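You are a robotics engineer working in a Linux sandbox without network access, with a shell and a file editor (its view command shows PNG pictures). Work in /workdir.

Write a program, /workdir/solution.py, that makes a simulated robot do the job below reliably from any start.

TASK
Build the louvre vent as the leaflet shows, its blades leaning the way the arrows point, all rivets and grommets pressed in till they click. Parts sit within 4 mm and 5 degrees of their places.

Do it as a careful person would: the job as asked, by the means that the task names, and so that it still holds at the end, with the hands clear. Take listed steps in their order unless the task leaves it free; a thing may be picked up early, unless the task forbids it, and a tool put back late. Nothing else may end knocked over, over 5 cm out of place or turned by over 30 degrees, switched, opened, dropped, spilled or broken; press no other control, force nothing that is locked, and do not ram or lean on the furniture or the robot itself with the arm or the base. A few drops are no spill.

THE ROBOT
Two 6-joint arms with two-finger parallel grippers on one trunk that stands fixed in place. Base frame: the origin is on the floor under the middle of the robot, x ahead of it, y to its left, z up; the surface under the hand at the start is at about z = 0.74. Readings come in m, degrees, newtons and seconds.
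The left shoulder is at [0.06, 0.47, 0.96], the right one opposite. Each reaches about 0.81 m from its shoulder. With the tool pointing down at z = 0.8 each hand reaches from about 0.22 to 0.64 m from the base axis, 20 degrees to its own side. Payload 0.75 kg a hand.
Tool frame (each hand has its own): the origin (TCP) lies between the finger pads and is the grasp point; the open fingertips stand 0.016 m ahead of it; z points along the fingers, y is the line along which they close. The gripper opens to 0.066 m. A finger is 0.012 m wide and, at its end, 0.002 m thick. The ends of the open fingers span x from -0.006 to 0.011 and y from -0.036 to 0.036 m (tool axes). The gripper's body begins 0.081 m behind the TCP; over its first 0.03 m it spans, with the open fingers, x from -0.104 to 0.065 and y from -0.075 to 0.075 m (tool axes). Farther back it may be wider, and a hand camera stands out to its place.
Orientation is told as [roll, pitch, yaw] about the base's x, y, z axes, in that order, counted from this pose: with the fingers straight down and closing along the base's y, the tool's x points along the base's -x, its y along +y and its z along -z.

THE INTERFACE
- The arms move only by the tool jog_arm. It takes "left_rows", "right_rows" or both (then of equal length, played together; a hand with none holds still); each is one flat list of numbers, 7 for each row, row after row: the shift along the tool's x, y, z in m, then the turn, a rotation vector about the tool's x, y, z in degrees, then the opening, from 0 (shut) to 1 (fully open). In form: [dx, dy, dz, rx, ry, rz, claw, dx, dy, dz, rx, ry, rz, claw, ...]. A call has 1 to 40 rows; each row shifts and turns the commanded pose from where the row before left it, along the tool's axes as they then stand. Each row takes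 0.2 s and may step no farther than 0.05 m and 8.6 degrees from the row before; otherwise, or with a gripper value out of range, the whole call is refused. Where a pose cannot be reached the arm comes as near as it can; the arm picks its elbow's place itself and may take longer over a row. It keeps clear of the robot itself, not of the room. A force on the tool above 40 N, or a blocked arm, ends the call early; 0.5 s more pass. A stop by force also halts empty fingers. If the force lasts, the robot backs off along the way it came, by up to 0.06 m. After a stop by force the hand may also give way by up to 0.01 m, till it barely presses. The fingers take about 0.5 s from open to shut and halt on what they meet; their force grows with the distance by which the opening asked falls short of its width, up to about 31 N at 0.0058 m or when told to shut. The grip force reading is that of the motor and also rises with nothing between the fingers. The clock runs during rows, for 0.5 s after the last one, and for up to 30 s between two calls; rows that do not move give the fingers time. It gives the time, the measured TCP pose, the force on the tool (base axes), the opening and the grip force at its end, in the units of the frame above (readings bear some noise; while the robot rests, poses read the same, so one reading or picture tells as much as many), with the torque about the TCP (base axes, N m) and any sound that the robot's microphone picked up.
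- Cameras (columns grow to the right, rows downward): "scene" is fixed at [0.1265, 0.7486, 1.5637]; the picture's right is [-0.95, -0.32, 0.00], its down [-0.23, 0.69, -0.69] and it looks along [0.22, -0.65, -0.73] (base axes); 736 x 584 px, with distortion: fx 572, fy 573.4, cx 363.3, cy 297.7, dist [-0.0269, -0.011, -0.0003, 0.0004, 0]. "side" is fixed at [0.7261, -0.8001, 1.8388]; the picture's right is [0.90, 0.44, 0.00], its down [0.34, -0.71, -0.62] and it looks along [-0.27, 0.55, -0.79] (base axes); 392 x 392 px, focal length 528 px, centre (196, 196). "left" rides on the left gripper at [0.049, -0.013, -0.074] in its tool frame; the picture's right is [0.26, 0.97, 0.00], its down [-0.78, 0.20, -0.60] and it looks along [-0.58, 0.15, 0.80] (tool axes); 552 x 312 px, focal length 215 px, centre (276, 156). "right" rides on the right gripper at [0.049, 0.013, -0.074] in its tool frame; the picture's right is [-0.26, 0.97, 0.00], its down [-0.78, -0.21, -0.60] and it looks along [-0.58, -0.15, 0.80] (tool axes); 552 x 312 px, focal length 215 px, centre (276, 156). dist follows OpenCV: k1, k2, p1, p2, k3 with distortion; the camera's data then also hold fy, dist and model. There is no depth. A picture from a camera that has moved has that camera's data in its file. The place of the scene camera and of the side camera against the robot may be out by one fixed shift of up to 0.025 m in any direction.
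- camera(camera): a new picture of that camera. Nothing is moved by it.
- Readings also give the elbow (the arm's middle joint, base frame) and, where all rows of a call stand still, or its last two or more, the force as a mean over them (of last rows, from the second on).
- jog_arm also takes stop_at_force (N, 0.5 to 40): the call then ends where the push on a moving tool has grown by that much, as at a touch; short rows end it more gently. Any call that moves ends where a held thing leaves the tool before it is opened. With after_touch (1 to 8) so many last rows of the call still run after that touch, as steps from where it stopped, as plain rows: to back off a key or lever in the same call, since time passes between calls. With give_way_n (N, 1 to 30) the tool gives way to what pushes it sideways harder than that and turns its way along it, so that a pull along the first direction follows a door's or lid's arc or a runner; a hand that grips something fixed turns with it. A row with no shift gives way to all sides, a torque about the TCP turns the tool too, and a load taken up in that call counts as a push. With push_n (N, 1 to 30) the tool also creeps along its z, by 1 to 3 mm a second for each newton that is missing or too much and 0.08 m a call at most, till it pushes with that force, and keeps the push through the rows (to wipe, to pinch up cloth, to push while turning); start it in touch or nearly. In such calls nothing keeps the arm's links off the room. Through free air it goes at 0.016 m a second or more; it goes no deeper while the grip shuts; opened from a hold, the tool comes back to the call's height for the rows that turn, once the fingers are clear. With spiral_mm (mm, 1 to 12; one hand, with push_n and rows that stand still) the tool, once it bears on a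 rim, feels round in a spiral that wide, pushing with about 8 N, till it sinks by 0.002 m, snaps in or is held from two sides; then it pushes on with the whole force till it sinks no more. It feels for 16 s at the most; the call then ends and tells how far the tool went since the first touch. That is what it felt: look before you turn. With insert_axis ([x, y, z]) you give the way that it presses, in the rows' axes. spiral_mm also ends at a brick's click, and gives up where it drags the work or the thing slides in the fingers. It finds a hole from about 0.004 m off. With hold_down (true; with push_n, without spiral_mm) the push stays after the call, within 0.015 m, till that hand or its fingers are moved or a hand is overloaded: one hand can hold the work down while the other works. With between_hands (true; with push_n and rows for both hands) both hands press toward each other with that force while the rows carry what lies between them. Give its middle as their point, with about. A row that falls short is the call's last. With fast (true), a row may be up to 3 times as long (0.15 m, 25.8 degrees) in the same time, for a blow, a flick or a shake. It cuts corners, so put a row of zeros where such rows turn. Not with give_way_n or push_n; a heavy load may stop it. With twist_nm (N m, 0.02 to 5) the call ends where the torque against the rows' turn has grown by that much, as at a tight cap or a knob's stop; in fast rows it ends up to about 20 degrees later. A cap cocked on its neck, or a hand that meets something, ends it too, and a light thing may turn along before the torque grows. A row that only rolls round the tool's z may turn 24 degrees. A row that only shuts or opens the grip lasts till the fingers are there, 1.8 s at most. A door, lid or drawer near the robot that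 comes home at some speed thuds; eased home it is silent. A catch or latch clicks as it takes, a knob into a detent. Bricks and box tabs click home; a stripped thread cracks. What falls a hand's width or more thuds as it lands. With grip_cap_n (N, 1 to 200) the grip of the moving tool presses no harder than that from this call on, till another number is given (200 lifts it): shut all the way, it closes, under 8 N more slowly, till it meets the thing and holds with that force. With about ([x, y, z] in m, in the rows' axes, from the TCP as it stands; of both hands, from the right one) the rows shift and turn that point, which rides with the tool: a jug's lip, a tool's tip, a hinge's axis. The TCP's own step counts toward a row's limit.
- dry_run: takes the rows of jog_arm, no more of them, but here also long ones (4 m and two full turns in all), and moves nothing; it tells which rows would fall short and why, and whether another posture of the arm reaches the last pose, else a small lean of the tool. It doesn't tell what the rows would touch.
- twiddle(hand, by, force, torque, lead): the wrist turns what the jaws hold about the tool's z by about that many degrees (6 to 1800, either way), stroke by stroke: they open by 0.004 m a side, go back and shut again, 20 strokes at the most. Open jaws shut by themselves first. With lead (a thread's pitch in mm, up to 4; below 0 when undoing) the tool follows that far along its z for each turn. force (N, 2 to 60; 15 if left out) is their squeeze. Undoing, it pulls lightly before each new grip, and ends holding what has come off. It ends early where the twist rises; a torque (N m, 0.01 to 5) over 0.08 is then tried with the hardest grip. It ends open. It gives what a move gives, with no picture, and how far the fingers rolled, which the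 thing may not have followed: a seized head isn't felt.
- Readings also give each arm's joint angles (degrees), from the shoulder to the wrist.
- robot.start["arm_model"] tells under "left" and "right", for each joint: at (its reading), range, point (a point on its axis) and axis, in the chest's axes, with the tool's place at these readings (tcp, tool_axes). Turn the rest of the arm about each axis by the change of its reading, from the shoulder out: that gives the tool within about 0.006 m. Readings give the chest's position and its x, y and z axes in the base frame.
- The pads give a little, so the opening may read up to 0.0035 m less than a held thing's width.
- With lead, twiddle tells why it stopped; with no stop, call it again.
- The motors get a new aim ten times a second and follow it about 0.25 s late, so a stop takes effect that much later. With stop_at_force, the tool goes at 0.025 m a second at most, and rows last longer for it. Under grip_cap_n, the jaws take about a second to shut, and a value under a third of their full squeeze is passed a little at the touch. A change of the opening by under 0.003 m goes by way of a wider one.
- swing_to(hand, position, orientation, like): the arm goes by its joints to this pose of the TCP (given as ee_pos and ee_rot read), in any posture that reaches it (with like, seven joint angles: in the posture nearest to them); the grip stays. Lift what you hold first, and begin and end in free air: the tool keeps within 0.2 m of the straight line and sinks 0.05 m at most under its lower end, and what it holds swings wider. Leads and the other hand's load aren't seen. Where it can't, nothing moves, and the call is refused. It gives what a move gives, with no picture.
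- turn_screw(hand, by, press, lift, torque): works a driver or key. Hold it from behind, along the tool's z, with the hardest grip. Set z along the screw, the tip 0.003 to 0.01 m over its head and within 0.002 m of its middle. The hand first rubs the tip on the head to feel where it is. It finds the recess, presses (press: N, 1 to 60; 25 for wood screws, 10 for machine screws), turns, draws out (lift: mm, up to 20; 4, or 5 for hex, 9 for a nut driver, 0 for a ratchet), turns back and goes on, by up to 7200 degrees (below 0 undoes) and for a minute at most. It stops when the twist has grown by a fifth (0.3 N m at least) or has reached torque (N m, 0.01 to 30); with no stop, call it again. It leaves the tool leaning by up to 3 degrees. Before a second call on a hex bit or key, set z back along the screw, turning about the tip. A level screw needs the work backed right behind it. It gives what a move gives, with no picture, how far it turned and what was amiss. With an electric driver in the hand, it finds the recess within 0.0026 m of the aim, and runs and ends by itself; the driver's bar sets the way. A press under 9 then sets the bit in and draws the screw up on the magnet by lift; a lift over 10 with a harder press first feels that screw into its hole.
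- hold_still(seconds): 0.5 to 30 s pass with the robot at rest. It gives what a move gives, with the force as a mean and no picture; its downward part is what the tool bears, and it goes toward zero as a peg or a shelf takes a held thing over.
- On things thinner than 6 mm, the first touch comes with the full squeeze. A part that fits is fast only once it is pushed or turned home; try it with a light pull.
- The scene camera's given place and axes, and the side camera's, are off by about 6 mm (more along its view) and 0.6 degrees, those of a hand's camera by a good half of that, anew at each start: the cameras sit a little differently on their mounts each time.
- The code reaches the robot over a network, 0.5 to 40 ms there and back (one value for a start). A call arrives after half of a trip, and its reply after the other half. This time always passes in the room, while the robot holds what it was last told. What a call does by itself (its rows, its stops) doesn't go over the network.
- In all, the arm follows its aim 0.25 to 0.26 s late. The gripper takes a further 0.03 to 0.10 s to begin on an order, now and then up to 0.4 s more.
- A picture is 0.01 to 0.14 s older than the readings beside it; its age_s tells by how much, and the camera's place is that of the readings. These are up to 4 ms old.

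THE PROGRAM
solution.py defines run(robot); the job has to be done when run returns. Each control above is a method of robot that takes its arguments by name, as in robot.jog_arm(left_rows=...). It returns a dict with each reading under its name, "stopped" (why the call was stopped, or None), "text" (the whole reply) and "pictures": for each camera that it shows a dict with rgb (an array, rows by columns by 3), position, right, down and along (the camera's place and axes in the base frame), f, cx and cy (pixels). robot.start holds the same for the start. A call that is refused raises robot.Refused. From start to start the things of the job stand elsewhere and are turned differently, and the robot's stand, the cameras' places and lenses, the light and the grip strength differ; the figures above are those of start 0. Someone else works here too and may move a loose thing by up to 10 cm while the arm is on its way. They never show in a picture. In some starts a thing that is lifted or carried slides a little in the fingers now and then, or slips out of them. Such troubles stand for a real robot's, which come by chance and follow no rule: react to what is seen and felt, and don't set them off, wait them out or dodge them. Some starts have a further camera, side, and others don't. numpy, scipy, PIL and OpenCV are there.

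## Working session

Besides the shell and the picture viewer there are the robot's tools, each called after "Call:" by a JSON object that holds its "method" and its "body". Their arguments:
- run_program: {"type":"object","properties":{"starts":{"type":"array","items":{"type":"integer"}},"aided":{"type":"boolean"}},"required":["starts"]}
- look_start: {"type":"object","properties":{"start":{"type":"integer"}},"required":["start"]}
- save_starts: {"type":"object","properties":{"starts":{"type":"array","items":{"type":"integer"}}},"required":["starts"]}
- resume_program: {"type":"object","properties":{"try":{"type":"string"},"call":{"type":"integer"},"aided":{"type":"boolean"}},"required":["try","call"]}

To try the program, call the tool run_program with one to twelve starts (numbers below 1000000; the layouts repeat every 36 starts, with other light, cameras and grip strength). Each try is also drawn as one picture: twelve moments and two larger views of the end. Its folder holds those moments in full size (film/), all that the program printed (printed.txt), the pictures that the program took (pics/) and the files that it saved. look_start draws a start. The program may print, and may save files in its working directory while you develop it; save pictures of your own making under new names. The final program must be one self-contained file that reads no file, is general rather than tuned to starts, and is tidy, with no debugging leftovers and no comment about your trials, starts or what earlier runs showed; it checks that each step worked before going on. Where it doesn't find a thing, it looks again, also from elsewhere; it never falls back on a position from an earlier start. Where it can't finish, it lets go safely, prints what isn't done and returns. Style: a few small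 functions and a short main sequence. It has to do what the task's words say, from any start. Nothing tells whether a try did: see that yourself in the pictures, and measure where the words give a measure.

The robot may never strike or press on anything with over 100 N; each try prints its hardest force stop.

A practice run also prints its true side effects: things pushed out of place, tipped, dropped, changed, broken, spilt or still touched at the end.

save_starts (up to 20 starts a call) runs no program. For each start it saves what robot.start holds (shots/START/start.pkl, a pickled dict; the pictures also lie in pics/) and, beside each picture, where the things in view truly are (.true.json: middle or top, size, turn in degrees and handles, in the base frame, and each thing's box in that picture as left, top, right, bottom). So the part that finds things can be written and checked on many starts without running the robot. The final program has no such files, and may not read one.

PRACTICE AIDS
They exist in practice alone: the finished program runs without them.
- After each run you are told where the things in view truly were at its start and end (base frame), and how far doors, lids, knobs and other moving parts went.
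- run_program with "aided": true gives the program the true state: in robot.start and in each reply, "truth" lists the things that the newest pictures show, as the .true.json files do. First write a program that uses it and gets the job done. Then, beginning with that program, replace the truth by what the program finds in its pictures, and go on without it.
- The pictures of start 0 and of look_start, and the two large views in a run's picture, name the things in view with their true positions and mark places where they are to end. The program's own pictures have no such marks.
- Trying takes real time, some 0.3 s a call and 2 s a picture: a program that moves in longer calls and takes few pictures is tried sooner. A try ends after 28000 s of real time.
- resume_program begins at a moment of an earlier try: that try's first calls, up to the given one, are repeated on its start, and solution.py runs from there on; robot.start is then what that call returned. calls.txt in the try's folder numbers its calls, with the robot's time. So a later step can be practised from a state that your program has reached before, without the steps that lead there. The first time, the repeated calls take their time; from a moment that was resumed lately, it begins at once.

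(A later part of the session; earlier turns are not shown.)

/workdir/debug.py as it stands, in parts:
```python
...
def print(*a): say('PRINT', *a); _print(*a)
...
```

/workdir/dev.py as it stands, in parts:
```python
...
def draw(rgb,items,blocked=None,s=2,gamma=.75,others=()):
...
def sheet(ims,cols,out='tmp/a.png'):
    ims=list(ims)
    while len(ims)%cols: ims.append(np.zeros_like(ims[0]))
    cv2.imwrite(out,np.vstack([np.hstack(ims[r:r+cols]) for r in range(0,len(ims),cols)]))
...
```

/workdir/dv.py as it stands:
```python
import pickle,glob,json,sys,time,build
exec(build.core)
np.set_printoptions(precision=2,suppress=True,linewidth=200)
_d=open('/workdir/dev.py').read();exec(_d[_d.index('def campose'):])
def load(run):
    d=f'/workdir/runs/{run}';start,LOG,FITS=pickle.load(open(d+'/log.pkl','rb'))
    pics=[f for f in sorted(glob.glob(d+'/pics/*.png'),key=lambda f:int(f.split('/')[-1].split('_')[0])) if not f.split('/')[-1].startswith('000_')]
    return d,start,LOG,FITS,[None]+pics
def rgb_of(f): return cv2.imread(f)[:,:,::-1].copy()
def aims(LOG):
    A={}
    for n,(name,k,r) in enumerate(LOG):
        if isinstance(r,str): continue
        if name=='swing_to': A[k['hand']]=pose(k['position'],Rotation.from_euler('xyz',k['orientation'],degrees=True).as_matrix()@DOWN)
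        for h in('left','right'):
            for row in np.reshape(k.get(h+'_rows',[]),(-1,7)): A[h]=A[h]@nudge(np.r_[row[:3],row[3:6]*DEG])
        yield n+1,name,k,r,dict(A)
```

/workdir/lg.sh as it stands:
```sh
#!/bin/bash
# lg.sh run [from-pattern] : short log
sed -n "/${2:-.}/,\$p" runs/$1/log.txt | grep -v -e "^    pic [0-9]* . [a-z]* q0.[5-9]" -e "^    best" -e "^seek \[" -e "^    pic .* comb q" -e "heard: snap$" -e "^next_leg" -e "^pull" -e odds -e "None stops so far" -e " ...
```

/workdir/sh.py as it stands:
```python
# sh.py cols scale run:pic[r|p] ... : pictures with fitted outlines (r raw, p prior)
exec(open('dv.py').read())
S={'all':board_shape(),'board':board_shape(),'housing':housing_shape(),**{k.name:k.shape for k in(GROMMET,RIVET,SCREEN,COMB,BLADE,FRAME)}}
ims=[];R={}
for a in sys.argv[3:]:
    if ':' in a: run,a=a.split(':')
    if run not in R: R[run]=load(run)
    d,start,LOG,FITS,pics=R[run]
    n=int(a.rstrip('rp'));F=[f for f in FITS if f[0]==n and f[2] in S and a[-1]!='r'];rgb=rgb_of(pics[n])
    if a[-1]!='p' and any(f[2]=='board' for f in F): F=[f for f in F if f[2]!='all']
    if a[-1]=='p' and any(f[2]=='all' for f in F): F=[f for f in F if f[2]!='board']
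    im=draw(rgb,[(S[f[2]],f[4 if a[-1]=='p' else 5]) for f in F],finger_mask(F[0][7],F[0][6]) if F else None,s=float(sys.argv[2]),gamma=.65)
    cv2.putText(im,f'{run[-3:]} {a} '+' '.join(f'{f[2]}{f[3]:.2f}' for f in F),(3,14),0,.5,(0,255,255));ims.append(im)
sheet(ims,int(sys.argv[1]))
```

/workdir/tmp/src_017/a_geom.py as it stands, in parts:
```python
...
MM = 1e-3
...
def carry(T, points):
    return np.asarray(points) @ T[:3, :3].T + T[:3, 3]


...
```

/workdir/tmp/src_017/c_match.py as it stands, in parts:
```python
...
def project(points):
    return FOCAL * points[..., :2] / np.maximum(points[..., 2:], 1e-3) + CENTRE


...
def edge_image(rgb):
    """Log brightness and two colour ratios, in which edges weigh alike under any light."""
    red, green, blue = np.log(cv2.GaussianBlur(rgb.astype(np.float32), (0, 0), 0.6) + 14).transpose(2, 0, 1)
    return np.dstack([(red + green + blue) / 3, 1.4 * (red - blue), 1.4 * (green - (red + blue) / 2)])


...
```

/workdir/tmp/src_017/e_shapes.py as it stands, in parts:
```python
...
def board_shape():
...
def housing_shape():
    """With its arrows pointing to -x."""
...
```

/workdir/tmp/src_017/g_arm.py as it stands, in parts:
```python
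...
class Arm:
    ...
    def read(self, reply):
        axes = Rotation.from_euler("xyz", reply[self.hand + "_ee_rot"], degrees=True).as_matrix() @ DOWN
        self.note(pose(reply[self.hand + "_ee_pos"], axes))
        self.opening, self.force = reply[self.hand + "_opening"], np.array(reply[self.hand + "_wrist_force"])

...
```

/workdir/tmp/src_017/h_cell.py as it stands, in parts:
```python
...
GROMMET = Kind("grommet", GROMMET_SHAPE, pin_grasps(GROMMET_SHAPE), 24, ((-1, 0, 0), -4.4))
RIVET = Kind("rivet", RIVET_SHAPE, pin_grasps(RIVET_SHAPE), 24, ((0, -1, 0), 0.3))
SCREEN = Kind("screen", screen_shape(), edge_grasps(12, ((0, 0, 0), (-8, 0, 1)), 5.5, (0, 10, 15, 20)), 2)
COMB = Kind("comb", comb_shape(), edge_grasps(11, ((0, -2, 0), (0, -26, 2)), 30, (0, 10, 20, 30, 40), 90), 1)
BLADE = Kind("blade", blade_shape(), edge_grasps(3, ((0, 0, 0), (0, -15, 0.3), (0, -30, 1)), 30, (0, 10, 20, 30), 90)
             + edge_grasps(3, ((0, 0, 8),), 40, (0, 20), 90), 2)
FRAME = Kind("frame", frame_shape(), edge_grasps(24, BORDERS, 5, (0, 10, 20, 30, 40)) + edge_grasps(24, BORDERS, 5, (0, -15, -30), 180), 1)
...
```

```bash
cd /workdir; export OMP_NUM_THREADS=1 OPENBLAS_NUM_THREADS=1; sed -n '/lined \[call 824/,/lined \[call 850/p' runs/017_start20/log.txt | cut -c1-120 | head -50; python3 sh.py 2 1.6 017_start20:288 289 292 293
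```

```text
  lined [call 824 t1221] [-1.2 -1.6 -0.5 -0.4 -0.1 -0.1] aside [-1.2 -0.2] waist 45
  ! call 825 t1222.1 None stops so far: 1, the hardest at 41 N
    pic 286 l all q0.70 [ 0.1  0.2  0.  -0.  -0.   0. ]
    pic 286 l comb q0.54 [-0.  0. -0.  0. -0.  0.]
    pic 286 l comb q0.66 [-0.1 -0.1 -0.  -0.   0.   0. ]
    pic 286 l housing q0.75 [0.  0.1 0.  0.  0.  0. ]
    pic 287 r all q0.69 [-0.5  0.2 -0.6  0.2  0.  -0. ]
    pic 287 r housing q0.74 [-0.1  0.  -0.1  0.  -0.  -0. ]
    pic 286 l blade q0.66 [-0.1 -0.   0.8 -0.1 -0.1  0. ]
  at 35 lag 2.3 [ 0.1 -2.9 -1.6 -0.9  0.2 -0.5] F [-0.  1.  2.]
  ! call 828 t1223.6 None stops so far: 1, the hardest at 41 N
    pic 288 l all q0.70 [ 0.1  0.1  0.1 -0.  -0.   0. ]
    pic 288 l comb q0.52 [-0.  0. -0.  0.  0.  0.]
    pic 288 l comb q0.66 [-0.1 -0.1  0.  -0.   0.   0. ]
    pic 288 l housing q0.75 [0.  0.1 0.  0.  0.  0. ]
    pic 289 r all q0.69 [-0.   0.1 -0.1  0.   0.1 -0. ]
    pic 289 r housing q0.74 [ 0.1  0.  -0.1  0.   0.  -0. ]
    pic 288 l blade q0.65 [ 0.1 -0.3  0.2 -0.4 -0.1 -0. ]
  at 35 lag 2.0 [ 0.4 -2.5 -1.9 -0.7 -0.2 -0.3] F [ 5.  6. -2.]
  ! call 831 t1225.0 None stops so far: 1, the hardest at 41 N
    pic 290 l all q0.70 [ 0.1  0.   0.1 -0.  -0.   0. ]
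    pic 290 l comb q0.52 [ 0.  0.  0.  0. -0.  0.]
    pic 290 l comb q0.66 [-0.1 -0.1  0.  -0.   0.   0. ]
    pic 290 l housing q0.75 [ 0.  0.  0.  0.  0. -0.]
    pic 291 r all q0.66 [ 0.1  0.1 -0.1  0.   0.  -0. ]
    pic 291 r housing q0.70 [ 0.1  0.1 -0.1  0.   0.  -0. ]
    pic 290 l blade q0.67 [-0.  -0.6  0.4 -0.3 -0.1  0. ]
  at 32 lag 3.3 [-0.2 -4.1 -2.3 -0.7  0.  -0.6] F [-4. -7.  1.]
  ! call 834 t1226.3 None stops so far: 1, the hardest at 41 N
    pic 292 l all q0.70 [ 0.1  0.   0.1 -0.  -0.   0. ]
    pic 292 l comb q0.51 [-0.  0.  0.  0. -0. -0.]
    pic 292 l comb q0.65 [-0.1 -0.1  0.  -0.   0.   0. ]
    pic 292 l housing q0.75 [ 0.  0.  0.  0.  0. -0.]
    pic 293 r all q0.66 [ 0.2  0.   0.1  0.   0.  -0. ]
    pic 293 r housing q0.70 [ 0.1  0.   0.   0.   0.  -0. ]
    pic 292 l blade q0.67 [-0.1 -0.   0.2  0.  -0.1  0.1]
  at 32 lag 3.8 [ 1.3 -4.9 -2.8 -1.  -0.2 -0.3] F [-4. -4.  3.]
  ! call 837 t1227.7 None stops so far: 1, the hardest at 41 N
  ! call 838 t1228.7 None stops so far: 1, the hardest at 41 N
  ! call 839 t1229.8 None stops so far: 1, the hardest at 41 N
cramped -> [call 839 t1230] False [ 0.8 -0.9  1.  -2.2 -5.4 -1.1]
  ! call 840 t1231.1 None stops so far: 1, the hardest at 41 N
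  ! call 841 t1232.5 None stops so far: 1, the hardest at 41 N
  ! call 842 t1233.8 None stops so far: 1, the hardest at 41 N
    pic 294 l all q0.71 [ 0.1 -0.   0.  -0.  -0.   0. ]
    pic 294 l comb q0.51 [ 0.  0.  0.  0. -0.  0.]
    pic 294 l comb q0.67 [-0.1 -0.1 -0.  -0.   0.   0. ]
    pic 294 l housing q0.75 [ 0.  0. -0.  0.  0. -0.]
    pic 295 r all q0.67 [ 0.2 -0.4  0.1 -0.  -0.   0. ]
    pic 295 r comb q0.63 [ 0. -0. -0. -0. -0. -0.]
```

View /workdir/tmp/a.png

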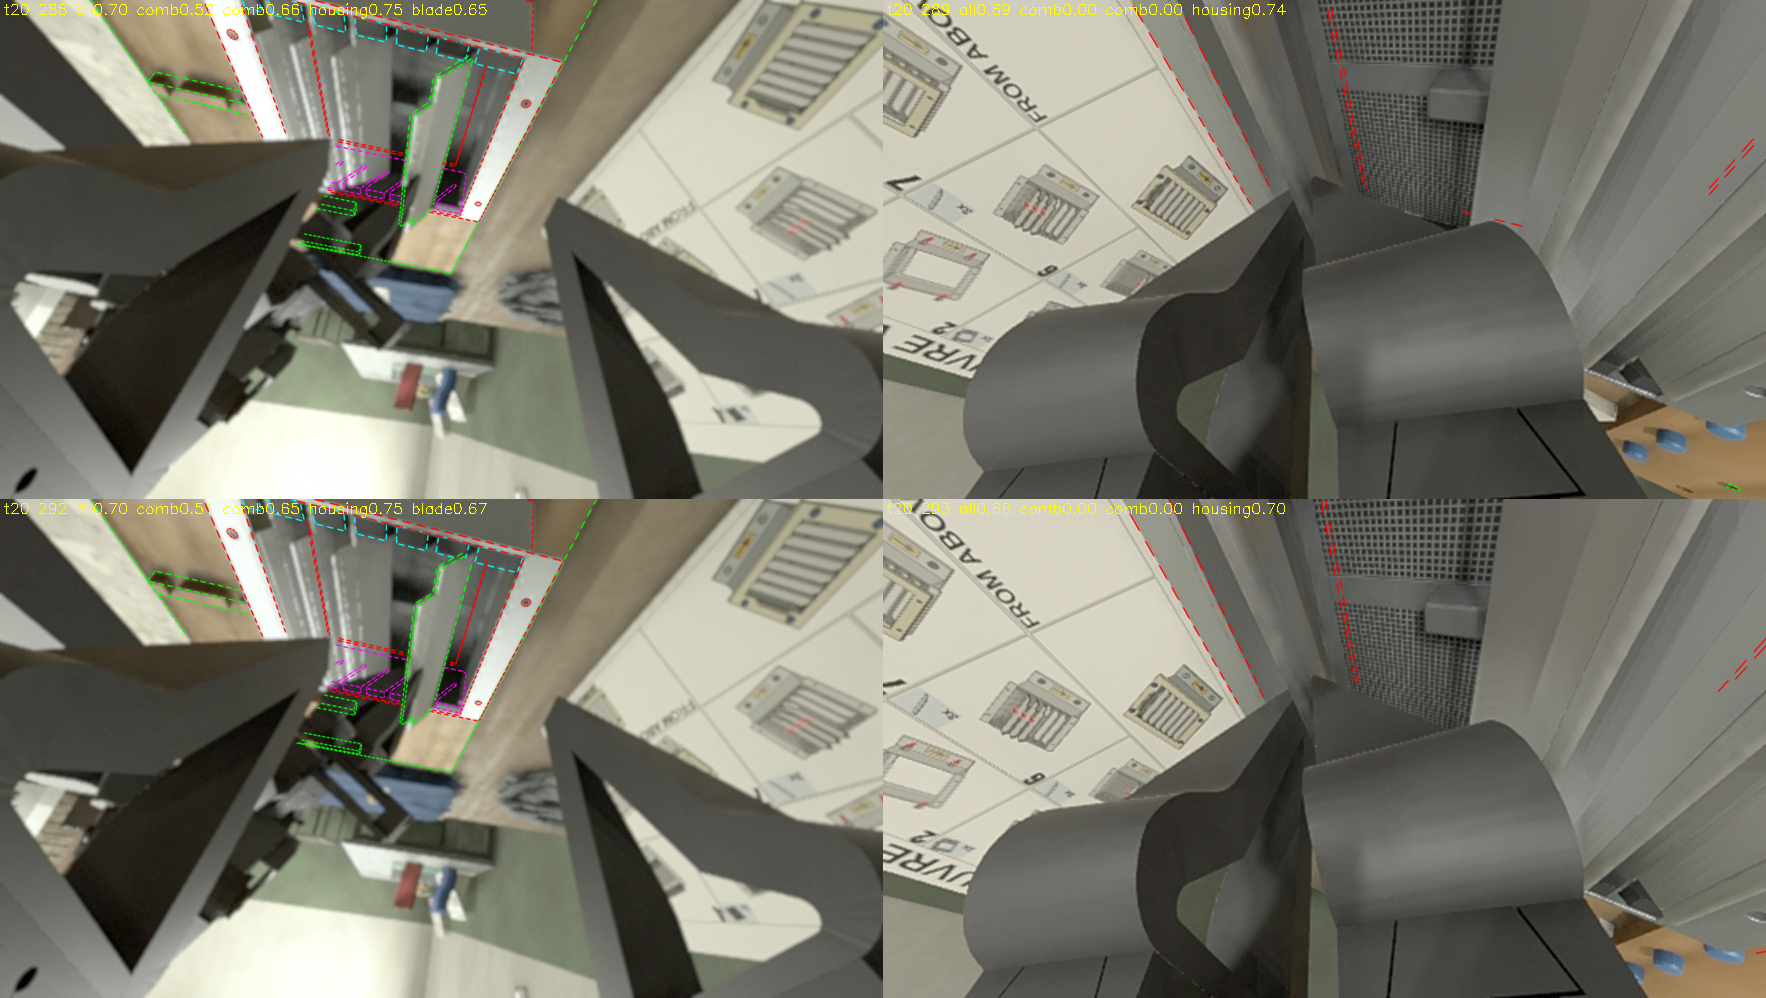

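```bash
cd /workdir; export OMP_NUM_THREADS=1 OPENBLAS_NUM_THREADS=1; sed -n '/lined \[call 894/,/lined \[call 922/p' runs/017_start20/log.txt | grep -e blade -e "  at" | cut -c1-120; cat > zm.py <<'E'
# zm.py cols scale x0 y0 x1 y1 run:pic[r] ... : crops with fitted outlines
exec(open('dv.py').read())
S={'board':board_shape(),'housing':housing_shape(),**{k.name:k.shape for k in(GROMMET,RIVET,SCREEN,COMB,BLADE,FRAME)}}
ims=[];R={};s=float(sys.argv[2]);x0,y0,x1,y1=[int(int(v)*s) for v in sys.argv[3:7]]
for a in sys.argv[7:]:
    if ':' in a: run,a=a.split(':')
    if run not in R: R[run]=load(run)
    d,start,LOG,FITS,pics=R[run]
    n=int(a.rstrip('rp'));F=[f for f in FITS if f[0]==n and f[2] in S and a[-1]!='r'];rgb=rgb_of(pics[n])
    im=draw(rgb,[(S[f[2]],f[4 if a[-1]=='p' else 5]) for f in F],None,s=s,gamma=.6)[y0:y1,x0:x1].copy()
    cv2.putText(im,a,(3,14),0,.5,(0,255,255));ims.append(im)
sheet(ims,int(sys.argv[1]))
E
python3 zm.py 4 4 215 20 325 160 017_start20:320r 322r 324r 326r 320 322 324 326
```

```text
    pic 316 l blade q0.65 [ 0.  -0.2  0.2 -0.5 -0.1  0. ]
  at 35 lag 0.9 [ 0.7 -1.2 -1.1 -0.6 -0.3 -0.6] F [1. 0. 2.]
    pic 318 l blade q0.68 [ 0.  -0.1  0.3  0.2 -0.1 -0. ]
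  at 35 lag 1.3 [-0.  -1.5 -0.8 -0.4 -0.3 -0. ] F [ 4.  5. -3.]
    pic 320 l blade q0.66 [ 0.1 -0.7  0.  -0.3 -0.1 -0. ]
  at 32 lag 2.6 [ 2.1 -2.4  0.2  0.1 -0.1 -0.4] F [-3. -6.  1.]
    pic 322 l blade q0.69 [-0.   0.4  0.1  0.1 -0.   0.1]
  at 25 lag 2.7 [ 1.9 -0.2  2.5 -0.1 -0.5  0.3] F [-4. -4.  5.]
    pic 324 l blade q0.70 [-0.1  0.1  0.2 -0.8  0.   0.1]
  at 19 lag 4.2 [ 1.6  1.8  4.7 -0.8 -0.5  0.3] F [-4. -3.  5.]
    pic 326 l blade q0.69 [-0.1  0.4  0.2 -0.2  0.   0.1]
  at 19 lag 4.8 [ 3.5  0.3  3.6 -1.3 -1.   0.2] F [-0.  1.  7.]
    pic 328 l blade q0.66 [ 1.4 -3.  -0.7 -1.  -0.3 -0.3]
```

View /workdir/tmp/a.png

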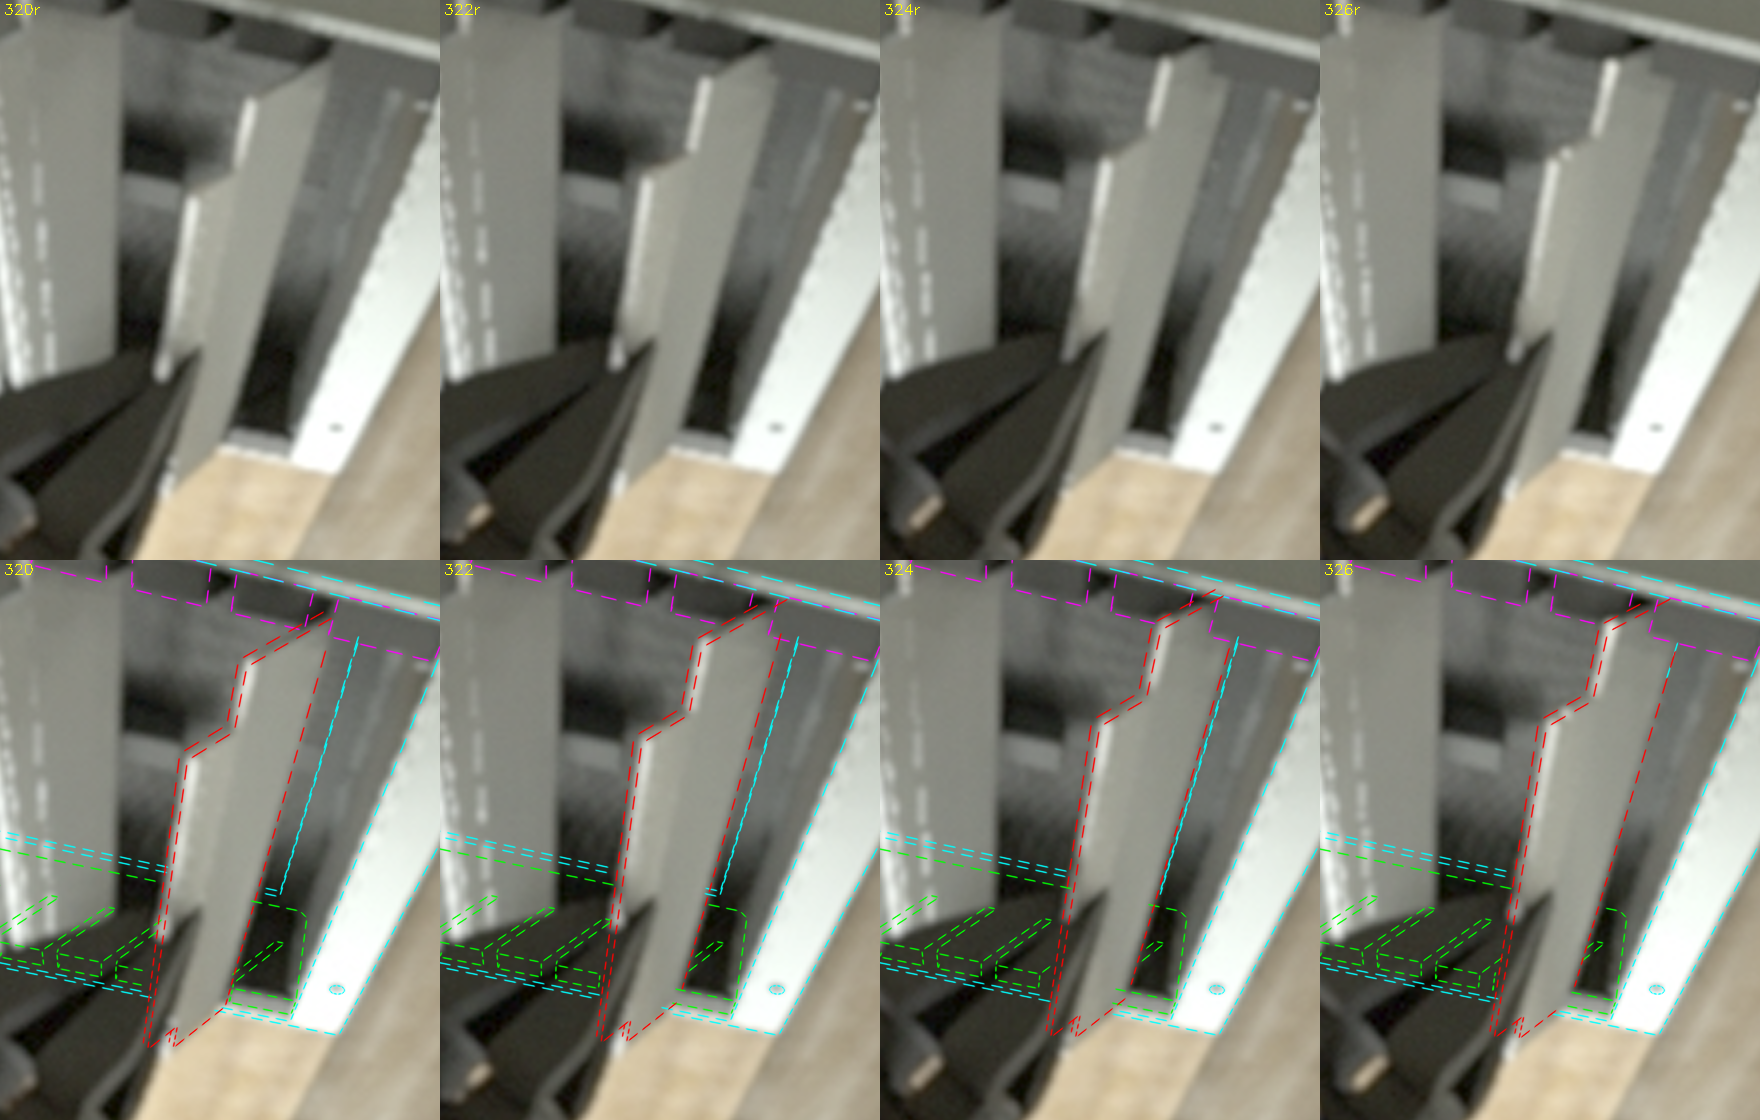

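```bash
cd /workdir; ./lg.sh 017_start20 "^seek -> \[call 274" | grep -v -e strays -e cramped | head -32; echo; ./lg.sh 017_start41 "^seek -> \[call 382" | grep -v -e strays -e cramped -e "^identify" | head -50
```

```text
seek [274 t519] [[-95.0, 247.0, 10.0, -1.0, 0]]
next_move [274 t519] grommet left cost 29.0 lean 45>45 from [-95 246.8 9.8] to [10 290 8.8] final False
 !290 t554.0 stopped in row 7 (left hand): the force on the tool passed its limit at 41 N (the readings are from after the stop); the commanded pose is now the measured o
TROUBLE [290 t554] take_hold the left arm was stopped
PRINT the left arm was stopped; that was attempt 2
recover [290 t554] 
next_move [298 t570] grommet left cost 29.7 lean 50>40 from [-94.6 246.6 9.5] to [10 290 8.8] final False
take_hold [306 t594] True grommet opening 16.9 err [0.6 0.5 0.7 -0.1 -0.2 0.3]
 lined [312 t606] [-0.1 0.5 0.3 0 0.2 0]
 at 0 lag 0.2 [0.1 -0.2 0.1 0.1 -0.2 0] F [-1 1 2]
 sitlag 0.6
sits [317 t611] True grommet [-0.4 -0.1 0.6 0.1 -0.4 0]
next_move [317 t611] grommet left cost 5.3 lean 40>50 from [9.3 289.7 8.8] to [55 122 10] final True
take_hold [325 t627] True grommet opening 16.2 err [-0.1 0.8 0.3 -0.2 0 0]
 lined [334 t643] [0 -0.1 -1.8 -0.1 0.3 0.3]
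 at 1 lag 3.1 [1 -0.7 3 -0.4 -0.1 0] F [-8 7 8]
 at 1 lag 0.4 [0.5 0 0.1 0.1 0 0.4] F [3 1 8]
 !340 t647.6 None heard: snap | stops so far: 1, the hardest at 41 N
 sitlag 0.1
sits [345 t653] True grommet [-0.1 -0.1 0.1 0.2 0.3 0]
next_move [345 t653] grommet left cost 1.3 lean 10>10 from [-205 354.9 14] to [-55 122 10] final True
take_hold [353 t667] True grommet opening 16.6 err [-0.6 0.1 0.9 0 0 0.1]
 lined [360 t679] [0.7 0.2 0.5 0 -0.1 0.1]
 at 1 lag 0.2 [0.2 -0.2 -0.1 0.1 -0.1 0] F [1 1 2]
 !362 t681.1 None heard: snap | stops so far: 1, the hardest at 41 N
 sitlag 0.4
sits [367 t687] True grommet [-0.2 -0.4 0.2 -0.2 -0.1 0]
next_move [367 t687] screen right cost 1.5 lean 15>15 from [42 -285.5 0] to [0 0 10] final True
take_hold [375 t706] True screen opening 10.9 err [-0.7 0.8 -0.5 0.2 -0.4 -0.3]
 lined [388 t727] [-0.4 0.8 0.1 -0.1 -0.2 0]
 at 63 lag 1.0 [-0.9 -0.9 -1.7 -0.2 0.1 -0.1] F [1 2 2]
 at 63 lag 1.6 [-0.7 1.1 1.1 0.2 -0.2 0.1] F [5 8 -3]

seek [382 t761] [[-68.0, 203.0, 21.0, -0.4, 162]]
next_move [382 t761] grommet left cost 24.1 lean 8>30 from [-67.8 203.1 20.9] to [10 290 8.8] final False
take_hold [389 t780] True grommet opening 16.6 err [-0.7 -0.7 -0.6 0.1 -0.3 0.3]
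 pic 111 l grommet q0.49/0.55 [0.3 -0.4 0.1 -0.1 -3.5 0]
 lined [396 t790] [-0.4 0.3 -1.1 0 -0.2 -0.2]
 at 0 lag 2.0 [-0.1 0 1.9 -0.1 -0.3 -0.2] F [-5 3 5]
 sitlag 0.2
sits [401 t796] True grommet [-0.1 -0.1 0.3 -0.1 0.1 0]
next_move [401 t796] grommet left cost 4.0 lean 50>40 from [10.2 290.2 9] to [55 122 10] final True
 pic 114 l grommet q0.49/0.53 [0.6 1.1 0.4 -0.1 -0.2 0]
take_hold [412 t813] True grommet opening 16.5 err [-0.5 0.2 0.7 -0.1 0.1 0.3]
 pic 116 l grommet q0.46/0.60 [0 0 0 0 0 0]
 lined [423 t833] [0.2 -0.3 -1.2 -0.1 0.1 -0.3]
 at 1 lag 1.2 [0.7 -0.8 1.2 -0.1 -0.3 -0.2] F [1 0 3]
 pic 118 l grommet q0.44/0.52 [0 0 0 0 0 0]
 pic 119 l grommet q0.49/0.55 [0.3 0.1 -0.1 0.1 -1.6 0]
 lined [437 t847] [0.1 1.5 0.4 0.1 -0.1 0] aside [-0.4 0.4]
 at 1 lag 1.2 [0.8 -0.2 1.2 -0.1 0.1 0.1] F [-5 4 4]
 pic 120 l grommet q0.49/0.53 [0 0 0.1 0 0 0]
 nosnap lag 2.0
thumb [446 t856] 
TROUBLE [454 t867] put the grommet does not click
PRINT the grommet does not click; that was attempt 2
recover [454 t867] 
seek [484 t957] [[50.0, 121.0, 18.0, -0.0, 175]]
next_move [484 t957] grommet left cost 25.1 lean 30>15 from [50.4 121 17.7] to [-180 125 8.8] final False
 pic 134 l grommet q0.46/0.45 [0 0 0 0 0 0]
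take_hold [486 t971] False grommet opening 25.9 err [-15 -2.3 -53.2 0.1 0.1 -0.1]
TROUBLE [486 t971] pick the grommet is not where it was
PRINT the grommet is not where it was; that was attempt 3
recover [486 t971] 
next_move [492 t984] grommet left cost 29.1 lean 30>15 from [50.5 120.6 17.4] to [-180 125 8.8] final False
take_hold [501 t1009] False grommet opening 17.9 err [0.2 -0.3 0 0.1 -0.1 0.3]
TROUBLE [501 t1009] pick the grommet is not where it was
PRINT the grommet is not where it was; that was attempt 4
recover [501 t1009] 
next_move [507 t1022] grommet left cost 33.4 lean 30>15 from [50.8 120.9 17.3] to [-180 125 8.8] final False
 pic 141 l grommet q0.40/0.48 [0 0 0 0 0 0]
take_hold [509 t1038] False grommet opening 25.8 err [-12.1 -2.3 -49.5 1 -0.2 0.1]
TROUBLE [509 t1038] pick the grommet is not where it was
PRINT the grommet is not where it was; that was attempt 5
PRINT Not done, because the grommet is not where it was: fit grommets, fit screen, fit combs, fit blades, fit frame, fit rivets
take_hold [522 t1060] True board opening 14.0 err [-0.8 0.7 0.9 0.2 -0.1 0.2]
take_hold [543 t1095] True board opening 13.7 err [0.4 0.1 -0.6 0 -0.2 0]
slide_board [556 t1110] [3.2 1.4 0.1 -0.1 0.1 -0.5] board [573.6 -29.8 753.2] 1.0
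```

```bash
cd /workdir; ./lg.sh 017_start7 "^seek -> \[call 272" | grep -v -e strays -e cramped -e "^identify" | head -42;  echo; ./lg.sh 017_start21 "^seek -> .*\]\]" | grep -v -e strays -e cramped -e "^identify" | sed -n '2,48p'
```

```text
seek [272 t528] [[43.0, 131.0, 26.0, -0.4, 169]]
next_move [272 t528] grommet left cost 26.5 lean 16>30 from [43.2 130.5 25.5] to [10 290 8.8] final False
take_hold [279 t545] True grommet opening 17.1 err [0.3 0.1 0.5 0.2 -0.1 -0.2]
 lined [284 t555] [-0.3 0.7 -0.2 -0.4 0.4 -0.1]
 at 0 lag 4.1 [-0.2 0.5 4 -0.6 0.3 0.2] F [-2 3 17]
 at 0 lag 4.0 [0.4 -0.3 3.8 -0.9 0.3 0.3] F [-2 2 15]
 lined [293 t564] [-0.3 0 0.2 -0.2 0 0] aside [-0.4 0.4]
 at 1 lag 3.6 [1 -0.9 3.5 -0.2 -0.3 -0.1] F [-3 2 8]
 at 1 lag 3.3 [1.2 -0.8 3.1 -0.8 0 0.5] F [1 1 14]
 lined [300 t569] [-0.5 -0.3 -0.4 -0.1 0.1 0] aside [0.1 -0.8]
 at 1 lag 3.4 [1.6 0 3.3 -0.3 -0.5 0] F [-10 4 9]
 at 1 lag 3.2 [1.9 -0.5 3.1 -0.1 -0.6 0.2] F [3 1 10]
 lined [309 t578] [0.5 0.5 -0.8 -0.1 -0.1 0] aside [0.6 0.8]
 at 1 lag 2.7 [1.4 -0.4 2.6 -0.1 -0.6 0] F [-6 2 6]
 sitlag 1.1
sits [314 t583] True grommet [0.9 -0.5 -1.4 0.2 0.3 0]
next_move [314 t583] grommet left cost 8.1 lean 40>50 from [10.4 291.3 7.9] to [55 122 10] final True
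 pic 86 l grommet q0.41/0.43 [0 0 0 0 0 0]
take_hold [316 t588] False grommet opening 27.8 err [21.6 0.2 -48.8 0 0.1 -0.2]
TROUBLE [316 t588] pick the grommet is not where it was
PRINT the grommet is not where it was; that was attempt 2
recover [316 t588] 
seek [425 t897] [[-147.0, -340.0, 12.0, -0.4, 177]]
next_move [425 t897] grommet right cost 246.9 lean 22>15 from [-147.3 -339.8 12.1] to [-180 125 8.8] final False
 pic 137 r grommet q0.35/0.56 [0 0 0 0 0 0]
take_hold [427 t918] False grommet opening 26.2 err [0.8 -9.9 -53.7 0.1 -0.7 -0.2]
TROUBLE [427 t918] pick the grommet is not where it was
PRINT the grommet is not where it was; that was attempt 3
recover [427 t918] 
 pic 139 r grommet q0.46/0.46 [0 0 0 0 0 0]
seek [590 t1419] [[-150.0, -340.0, -254.0, 1.0, 0]]
TROUBLE [590 t1419] bring the grommet was not found
PRINT the grommet was not found; that was attempt 4
recover [590 t1419] 
seek [740 t1873] [[-150.0, -339.0, -254.0, 1.0, 0]]
TROUBLE [740 t1873] bring the grommet was not found
PRINT the grommet was not found; that was attempt 5
PRINT Not done, because the grommet was not found: fit grommets, fit screen, fit combs, fit blades, fit frame, fit rivets
take_hold [748 t1885] True board opening 13.8 err [0.2 0.4 0.4 0.2 0.2 -0.2]
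take_hold [767 t1919] True board opening 13.7 err [-0.1 -0.5 1 -0.1 0 0.2]
slide_board [776 t1931] [2 0 -0.5 0.1 0.1 0.5] board [521.5 -31.6 754.8] -0.6

orient [19 t53] frame -0
seek [37 t102] [[-126.0, 349.0, 22.0, 1.0, 0], [-242.0, 415.0, 0.0, 1.0, 0], [-77.0, 406.0, 0.0, 1.0, 0], [-256.0, 351.0, 0.0, 1.0, 0]]
next_move [37 t102] rivet left cost 0.3 lean 10>10 from [-126.1 348.9 21.6] to [-150 189.9 14] final True
next_move [37 t102] rivet left cost 0.3 lean 10>10 from [-126.1 348.9 21.6] to [-150 189.9 14] final True
take_hold [43 t110] False rivet opening 0.0 err [-0.5 0.8 0.3 -0.2 0 -0.2]
TROUBLE [43 t110] pick the rivet is not where it was
PRINT the rivet is not where it was; that was attempt 1
recover [43 t110] 
 pic 21 l rivet WIDE q0.53/0.69 [2.7 -2.6 0.2 0.2 -0.2 0]
next_move [49 t124] rivet left cost 1.2 lean 10>10 from [-123.1 345 21] to [-150 189.9 14] final True
take_hold [55 t133] False rivet opening 0.2 err [0.4 0.4 0.1 -0.1 0.1 0.1]
TROUBLE [55 t133] pick the rivet is not where it was
PRINT the rivet is not where it was; that was attempt 2
recover [55 t133] 
next_move [61 t146] rivet left cost 1.9 lean 20>20 from [-123.1 345.3 20.5] to [-150 189.9 14] final True
take_hold [67 t154] False rivet opening 0.0 err [-0.1 0.4 -0.9 0 -0.1 0.1]
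TROUBLE [67 t154] pick the rivet is not where it was
PRINT the rivet is not where it was; that was attempt 3
recover [67 t154] 
next_move [73 t167] rivet left cost 2.1 lean 21>20 from [-122.7 345.2 20.3] to [-150 189.9 14] final True
take_hold [80 t178] False rivet opening 0.0 err [0.5 -0.8 -0.6 -0.1 -0.1 -0.2]
TROUBLE [80 t178] pick the rivet is not where it was
PRINT the rivet is not where it was; that was attempt 4
recover [80 t178] 
 pic 33 l rivet q0.33/0.21 [0 0 0 0 0 0]
seek [92 t206] [[-109.0, 380.0, 8.0, -0.0, 148]]
next_move [92 t206] rivet left cost 30.6 lean 33>30 from [-108.5 379.8 7.8] to [-180 125 7.3] final False
take_hold [100 t232] True rivet opening 13.5 err [-1.3 -0.2 -0.3 -0.1 -0.2 -0.2]
 lined [107 t247] [-0.1 -0.3 0.4 -0.1 0 -0.2]
 at 0 lag 4.2 [2.3 -2.8 4.1 -0.8 -0.5 0] F [-3 8 8]
 at 0 lag 3.7 [1.1 -1.7 3.6 -0.7 0 0.3] F [0 2 11]
 lined [112 t250] [-0.1 -0.3 0.1 0 0.2 0.1] aside [-0.4 0.4]
 at 1 lag 5.0 [2.3 -2 4.8 -0.5 -0.8 0] F [1 0 8]
 at 1 lag 4.2 [2.8 -2.1 4.1 -0.6 -0.7 0] F [1 -3 13]
 lined [119 t257] [0 -1.1 0.4 0 0 -0.1] aside [0.1 -0.8]
 at 1 lag 4.7 [2.9 -1.5 4.6 -0.5 -0.5 0.2] F [-3 6 9]
 at 1 lag 4.0 [2.9 -1.4 3.9 -0.6 -0.5 0.2] F [2 -1 13]
 lined [129 t267] [1.5 0.2 -0.8 -0.2 0 -0.1] aside [0.6 0.8]
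 at 1 lag 3.1 [1.7 -1.5 3 -0.6 -0.3 0] F [-1 1 7]
 at 1 lag 1.8 [1.2 0.1 1.7 -0.2 -0.3 0.3] F [1 0 8]
 sitlag 2.4
sits [136 t274] True rivet [-1.5 2.3 2.6 0 0.6 0]
next_move [136 t274] rivet left cost 5.9 lean 41>50 from [-179.1 128 9.3] to [-150 354.9 14] final True
take_hold [143 t290] True rivet opening 13.3 err [-0.2 0.5 -0.8 0.1 0 -0.2]
 lined [149 t302] [-0.1 0.2 0.1 0.1 0.1 0.1]
 at 7 lag 0.3 [-0.1 0 0.3 0.1 0.1 0.1] F [-6 3 3]
 at 3 lag 0.3 [-0.1 0.3 0 0.1 0.1 0.1] F [-3 1 2]
```

```bash
cd /workdir; export OMP_NUM_THREADS=1 OPENBLAS_NUM_THREADS=1; cat > t35.py <<'E'
exec(open('dv.py').read())
import re,ast
for s,n,true in ((20,62,(-95,247)),(21,95,(-11,170)),(27,70,(-117,246)),(28,98,(15,152)),(37,79,(-40,190)),(4,70,(-81,187)),(41,93,(-63,207)),(48,72,(-65,206)),(53,71,(27,170)),(7,66,(53,125))):
    d,start,LOG,FITS,pics=load(f'017_start{s}')
    l=[l for l in open(d+'/log.txt') if l.startswith(f'  strays pic {n} ')][0]
    B=ast.literal_eval(l[l.index('['):l.index(' TRUE')])
    T=[f for f in FITS if f[0]==n and f[2]=='all'][0][5];im=cv2.GaussianBlur(edge_image(rgb_of(pics[n])),(0,0),1.5)
    def val(p):
        u=project(carry(T,np.array(p)*MM)).round().astype(int);return im[u[1],u[0]]
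    wood=np.median([val((x,y,0)) for x in (-110,-100) for y in (-100,-50,0,50,100,150)],0)
    print(s,'wood',wood,'TRUE',val((*true,9))-wood,' others',' '.join(f'{(val(b)-wood)[0]:.1f}/{(val(b)-wood)[1]:.1f}' for b in B if np.hypot(b[0]-true[0],b[1]-true[1])>9))
E
python3 t35.py
```

```text
20 wood [4.52 0.68 0.12] TRUE [-0.71 -0.48 -0.05]  others -1.5/-0.1 -1.4/0.1 -1.4/-0.0 -1.3/0.1 -1.2/0.1 -1.1/0.3 -0.6/0.1 -0.9/0.4
21 wood [5.05 0.22 0.02] TRUE [-1.1   0.06 -0.04]  others -1.8/0.5 -1.1/0.1 -1.5/0.2 -1.1/0.9
27 wood [4.6  0.82 0.1 ] TRUE [-0.8  -0.48 -0.06]  others -1.5/-0.1 -1.5/-0.1 -1.4/0.2 -1.5/0.1 -1.2/0.1 -1.3/0.1 -1.4/0.1 -1.2/0.3
28 wood [4.65 0.29 0.06] TRUE [-1.11 -0.14 -0.02]  others -1.7/0.2 -1.7/0.2 -1.6/0.6 -1.7/0.5
37 wood [4.63 0.4  0.09] TRUE [-0.76 -0.17 -0.03]  others -1.6/0.3 -1.3/0.2 -1.2/0.4 -1.0/0.3 -1.1/0.4 -1.0/0.4 -0.9/0.5 -1.0/0.9 -0.6/0.5
4 wood [4.68 0.77 0.05] TRUE [-0.95 -0.49 -0.08]  others -1.7/-0.2 -1.5/-0.0 -1.6/-0.2 -1.1/0.1 -1.2/0.4 -1.1/0.5 -1.0/0.6
41 wood [4.74 0.75 0.05] TRUE [-0.79 -0.54 -0.06]  others -1.5/0.1 -1.4/0.1 -1.4/0.2 -1.6/-0.1 -1.4/-0.2 -1.3/0.4 -1.4/0.0 -0.8/0.0
48 wood [4.82 0.77 0.07] TRUE [-1.09 -0.51 -0.11]  others -1.7/-0.2 -1.6/-0.0 -1.5/0.3 -1.5/0.1 -1.3/0.2 -0.9/0.0 -1.0/0.2 -0.7/0.0 -0.6/-0.0
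53 wood [4.73 0.3  0.06] TRUE [-0.91 -0.08 -0.04]  others -1.8/0.2 -1.2/0.7 -1.0/0.1
7 wood [5.26 0.4  0.06] TRUE [-1.65 -0.13 -0.03]  others -2.2/0.4 -2.1/0.6 -1.9/0.8 -2.1/0.7 -1.3/0.5 -1.2/0.5 -1.1/0.5 -1.2/-0.2
```

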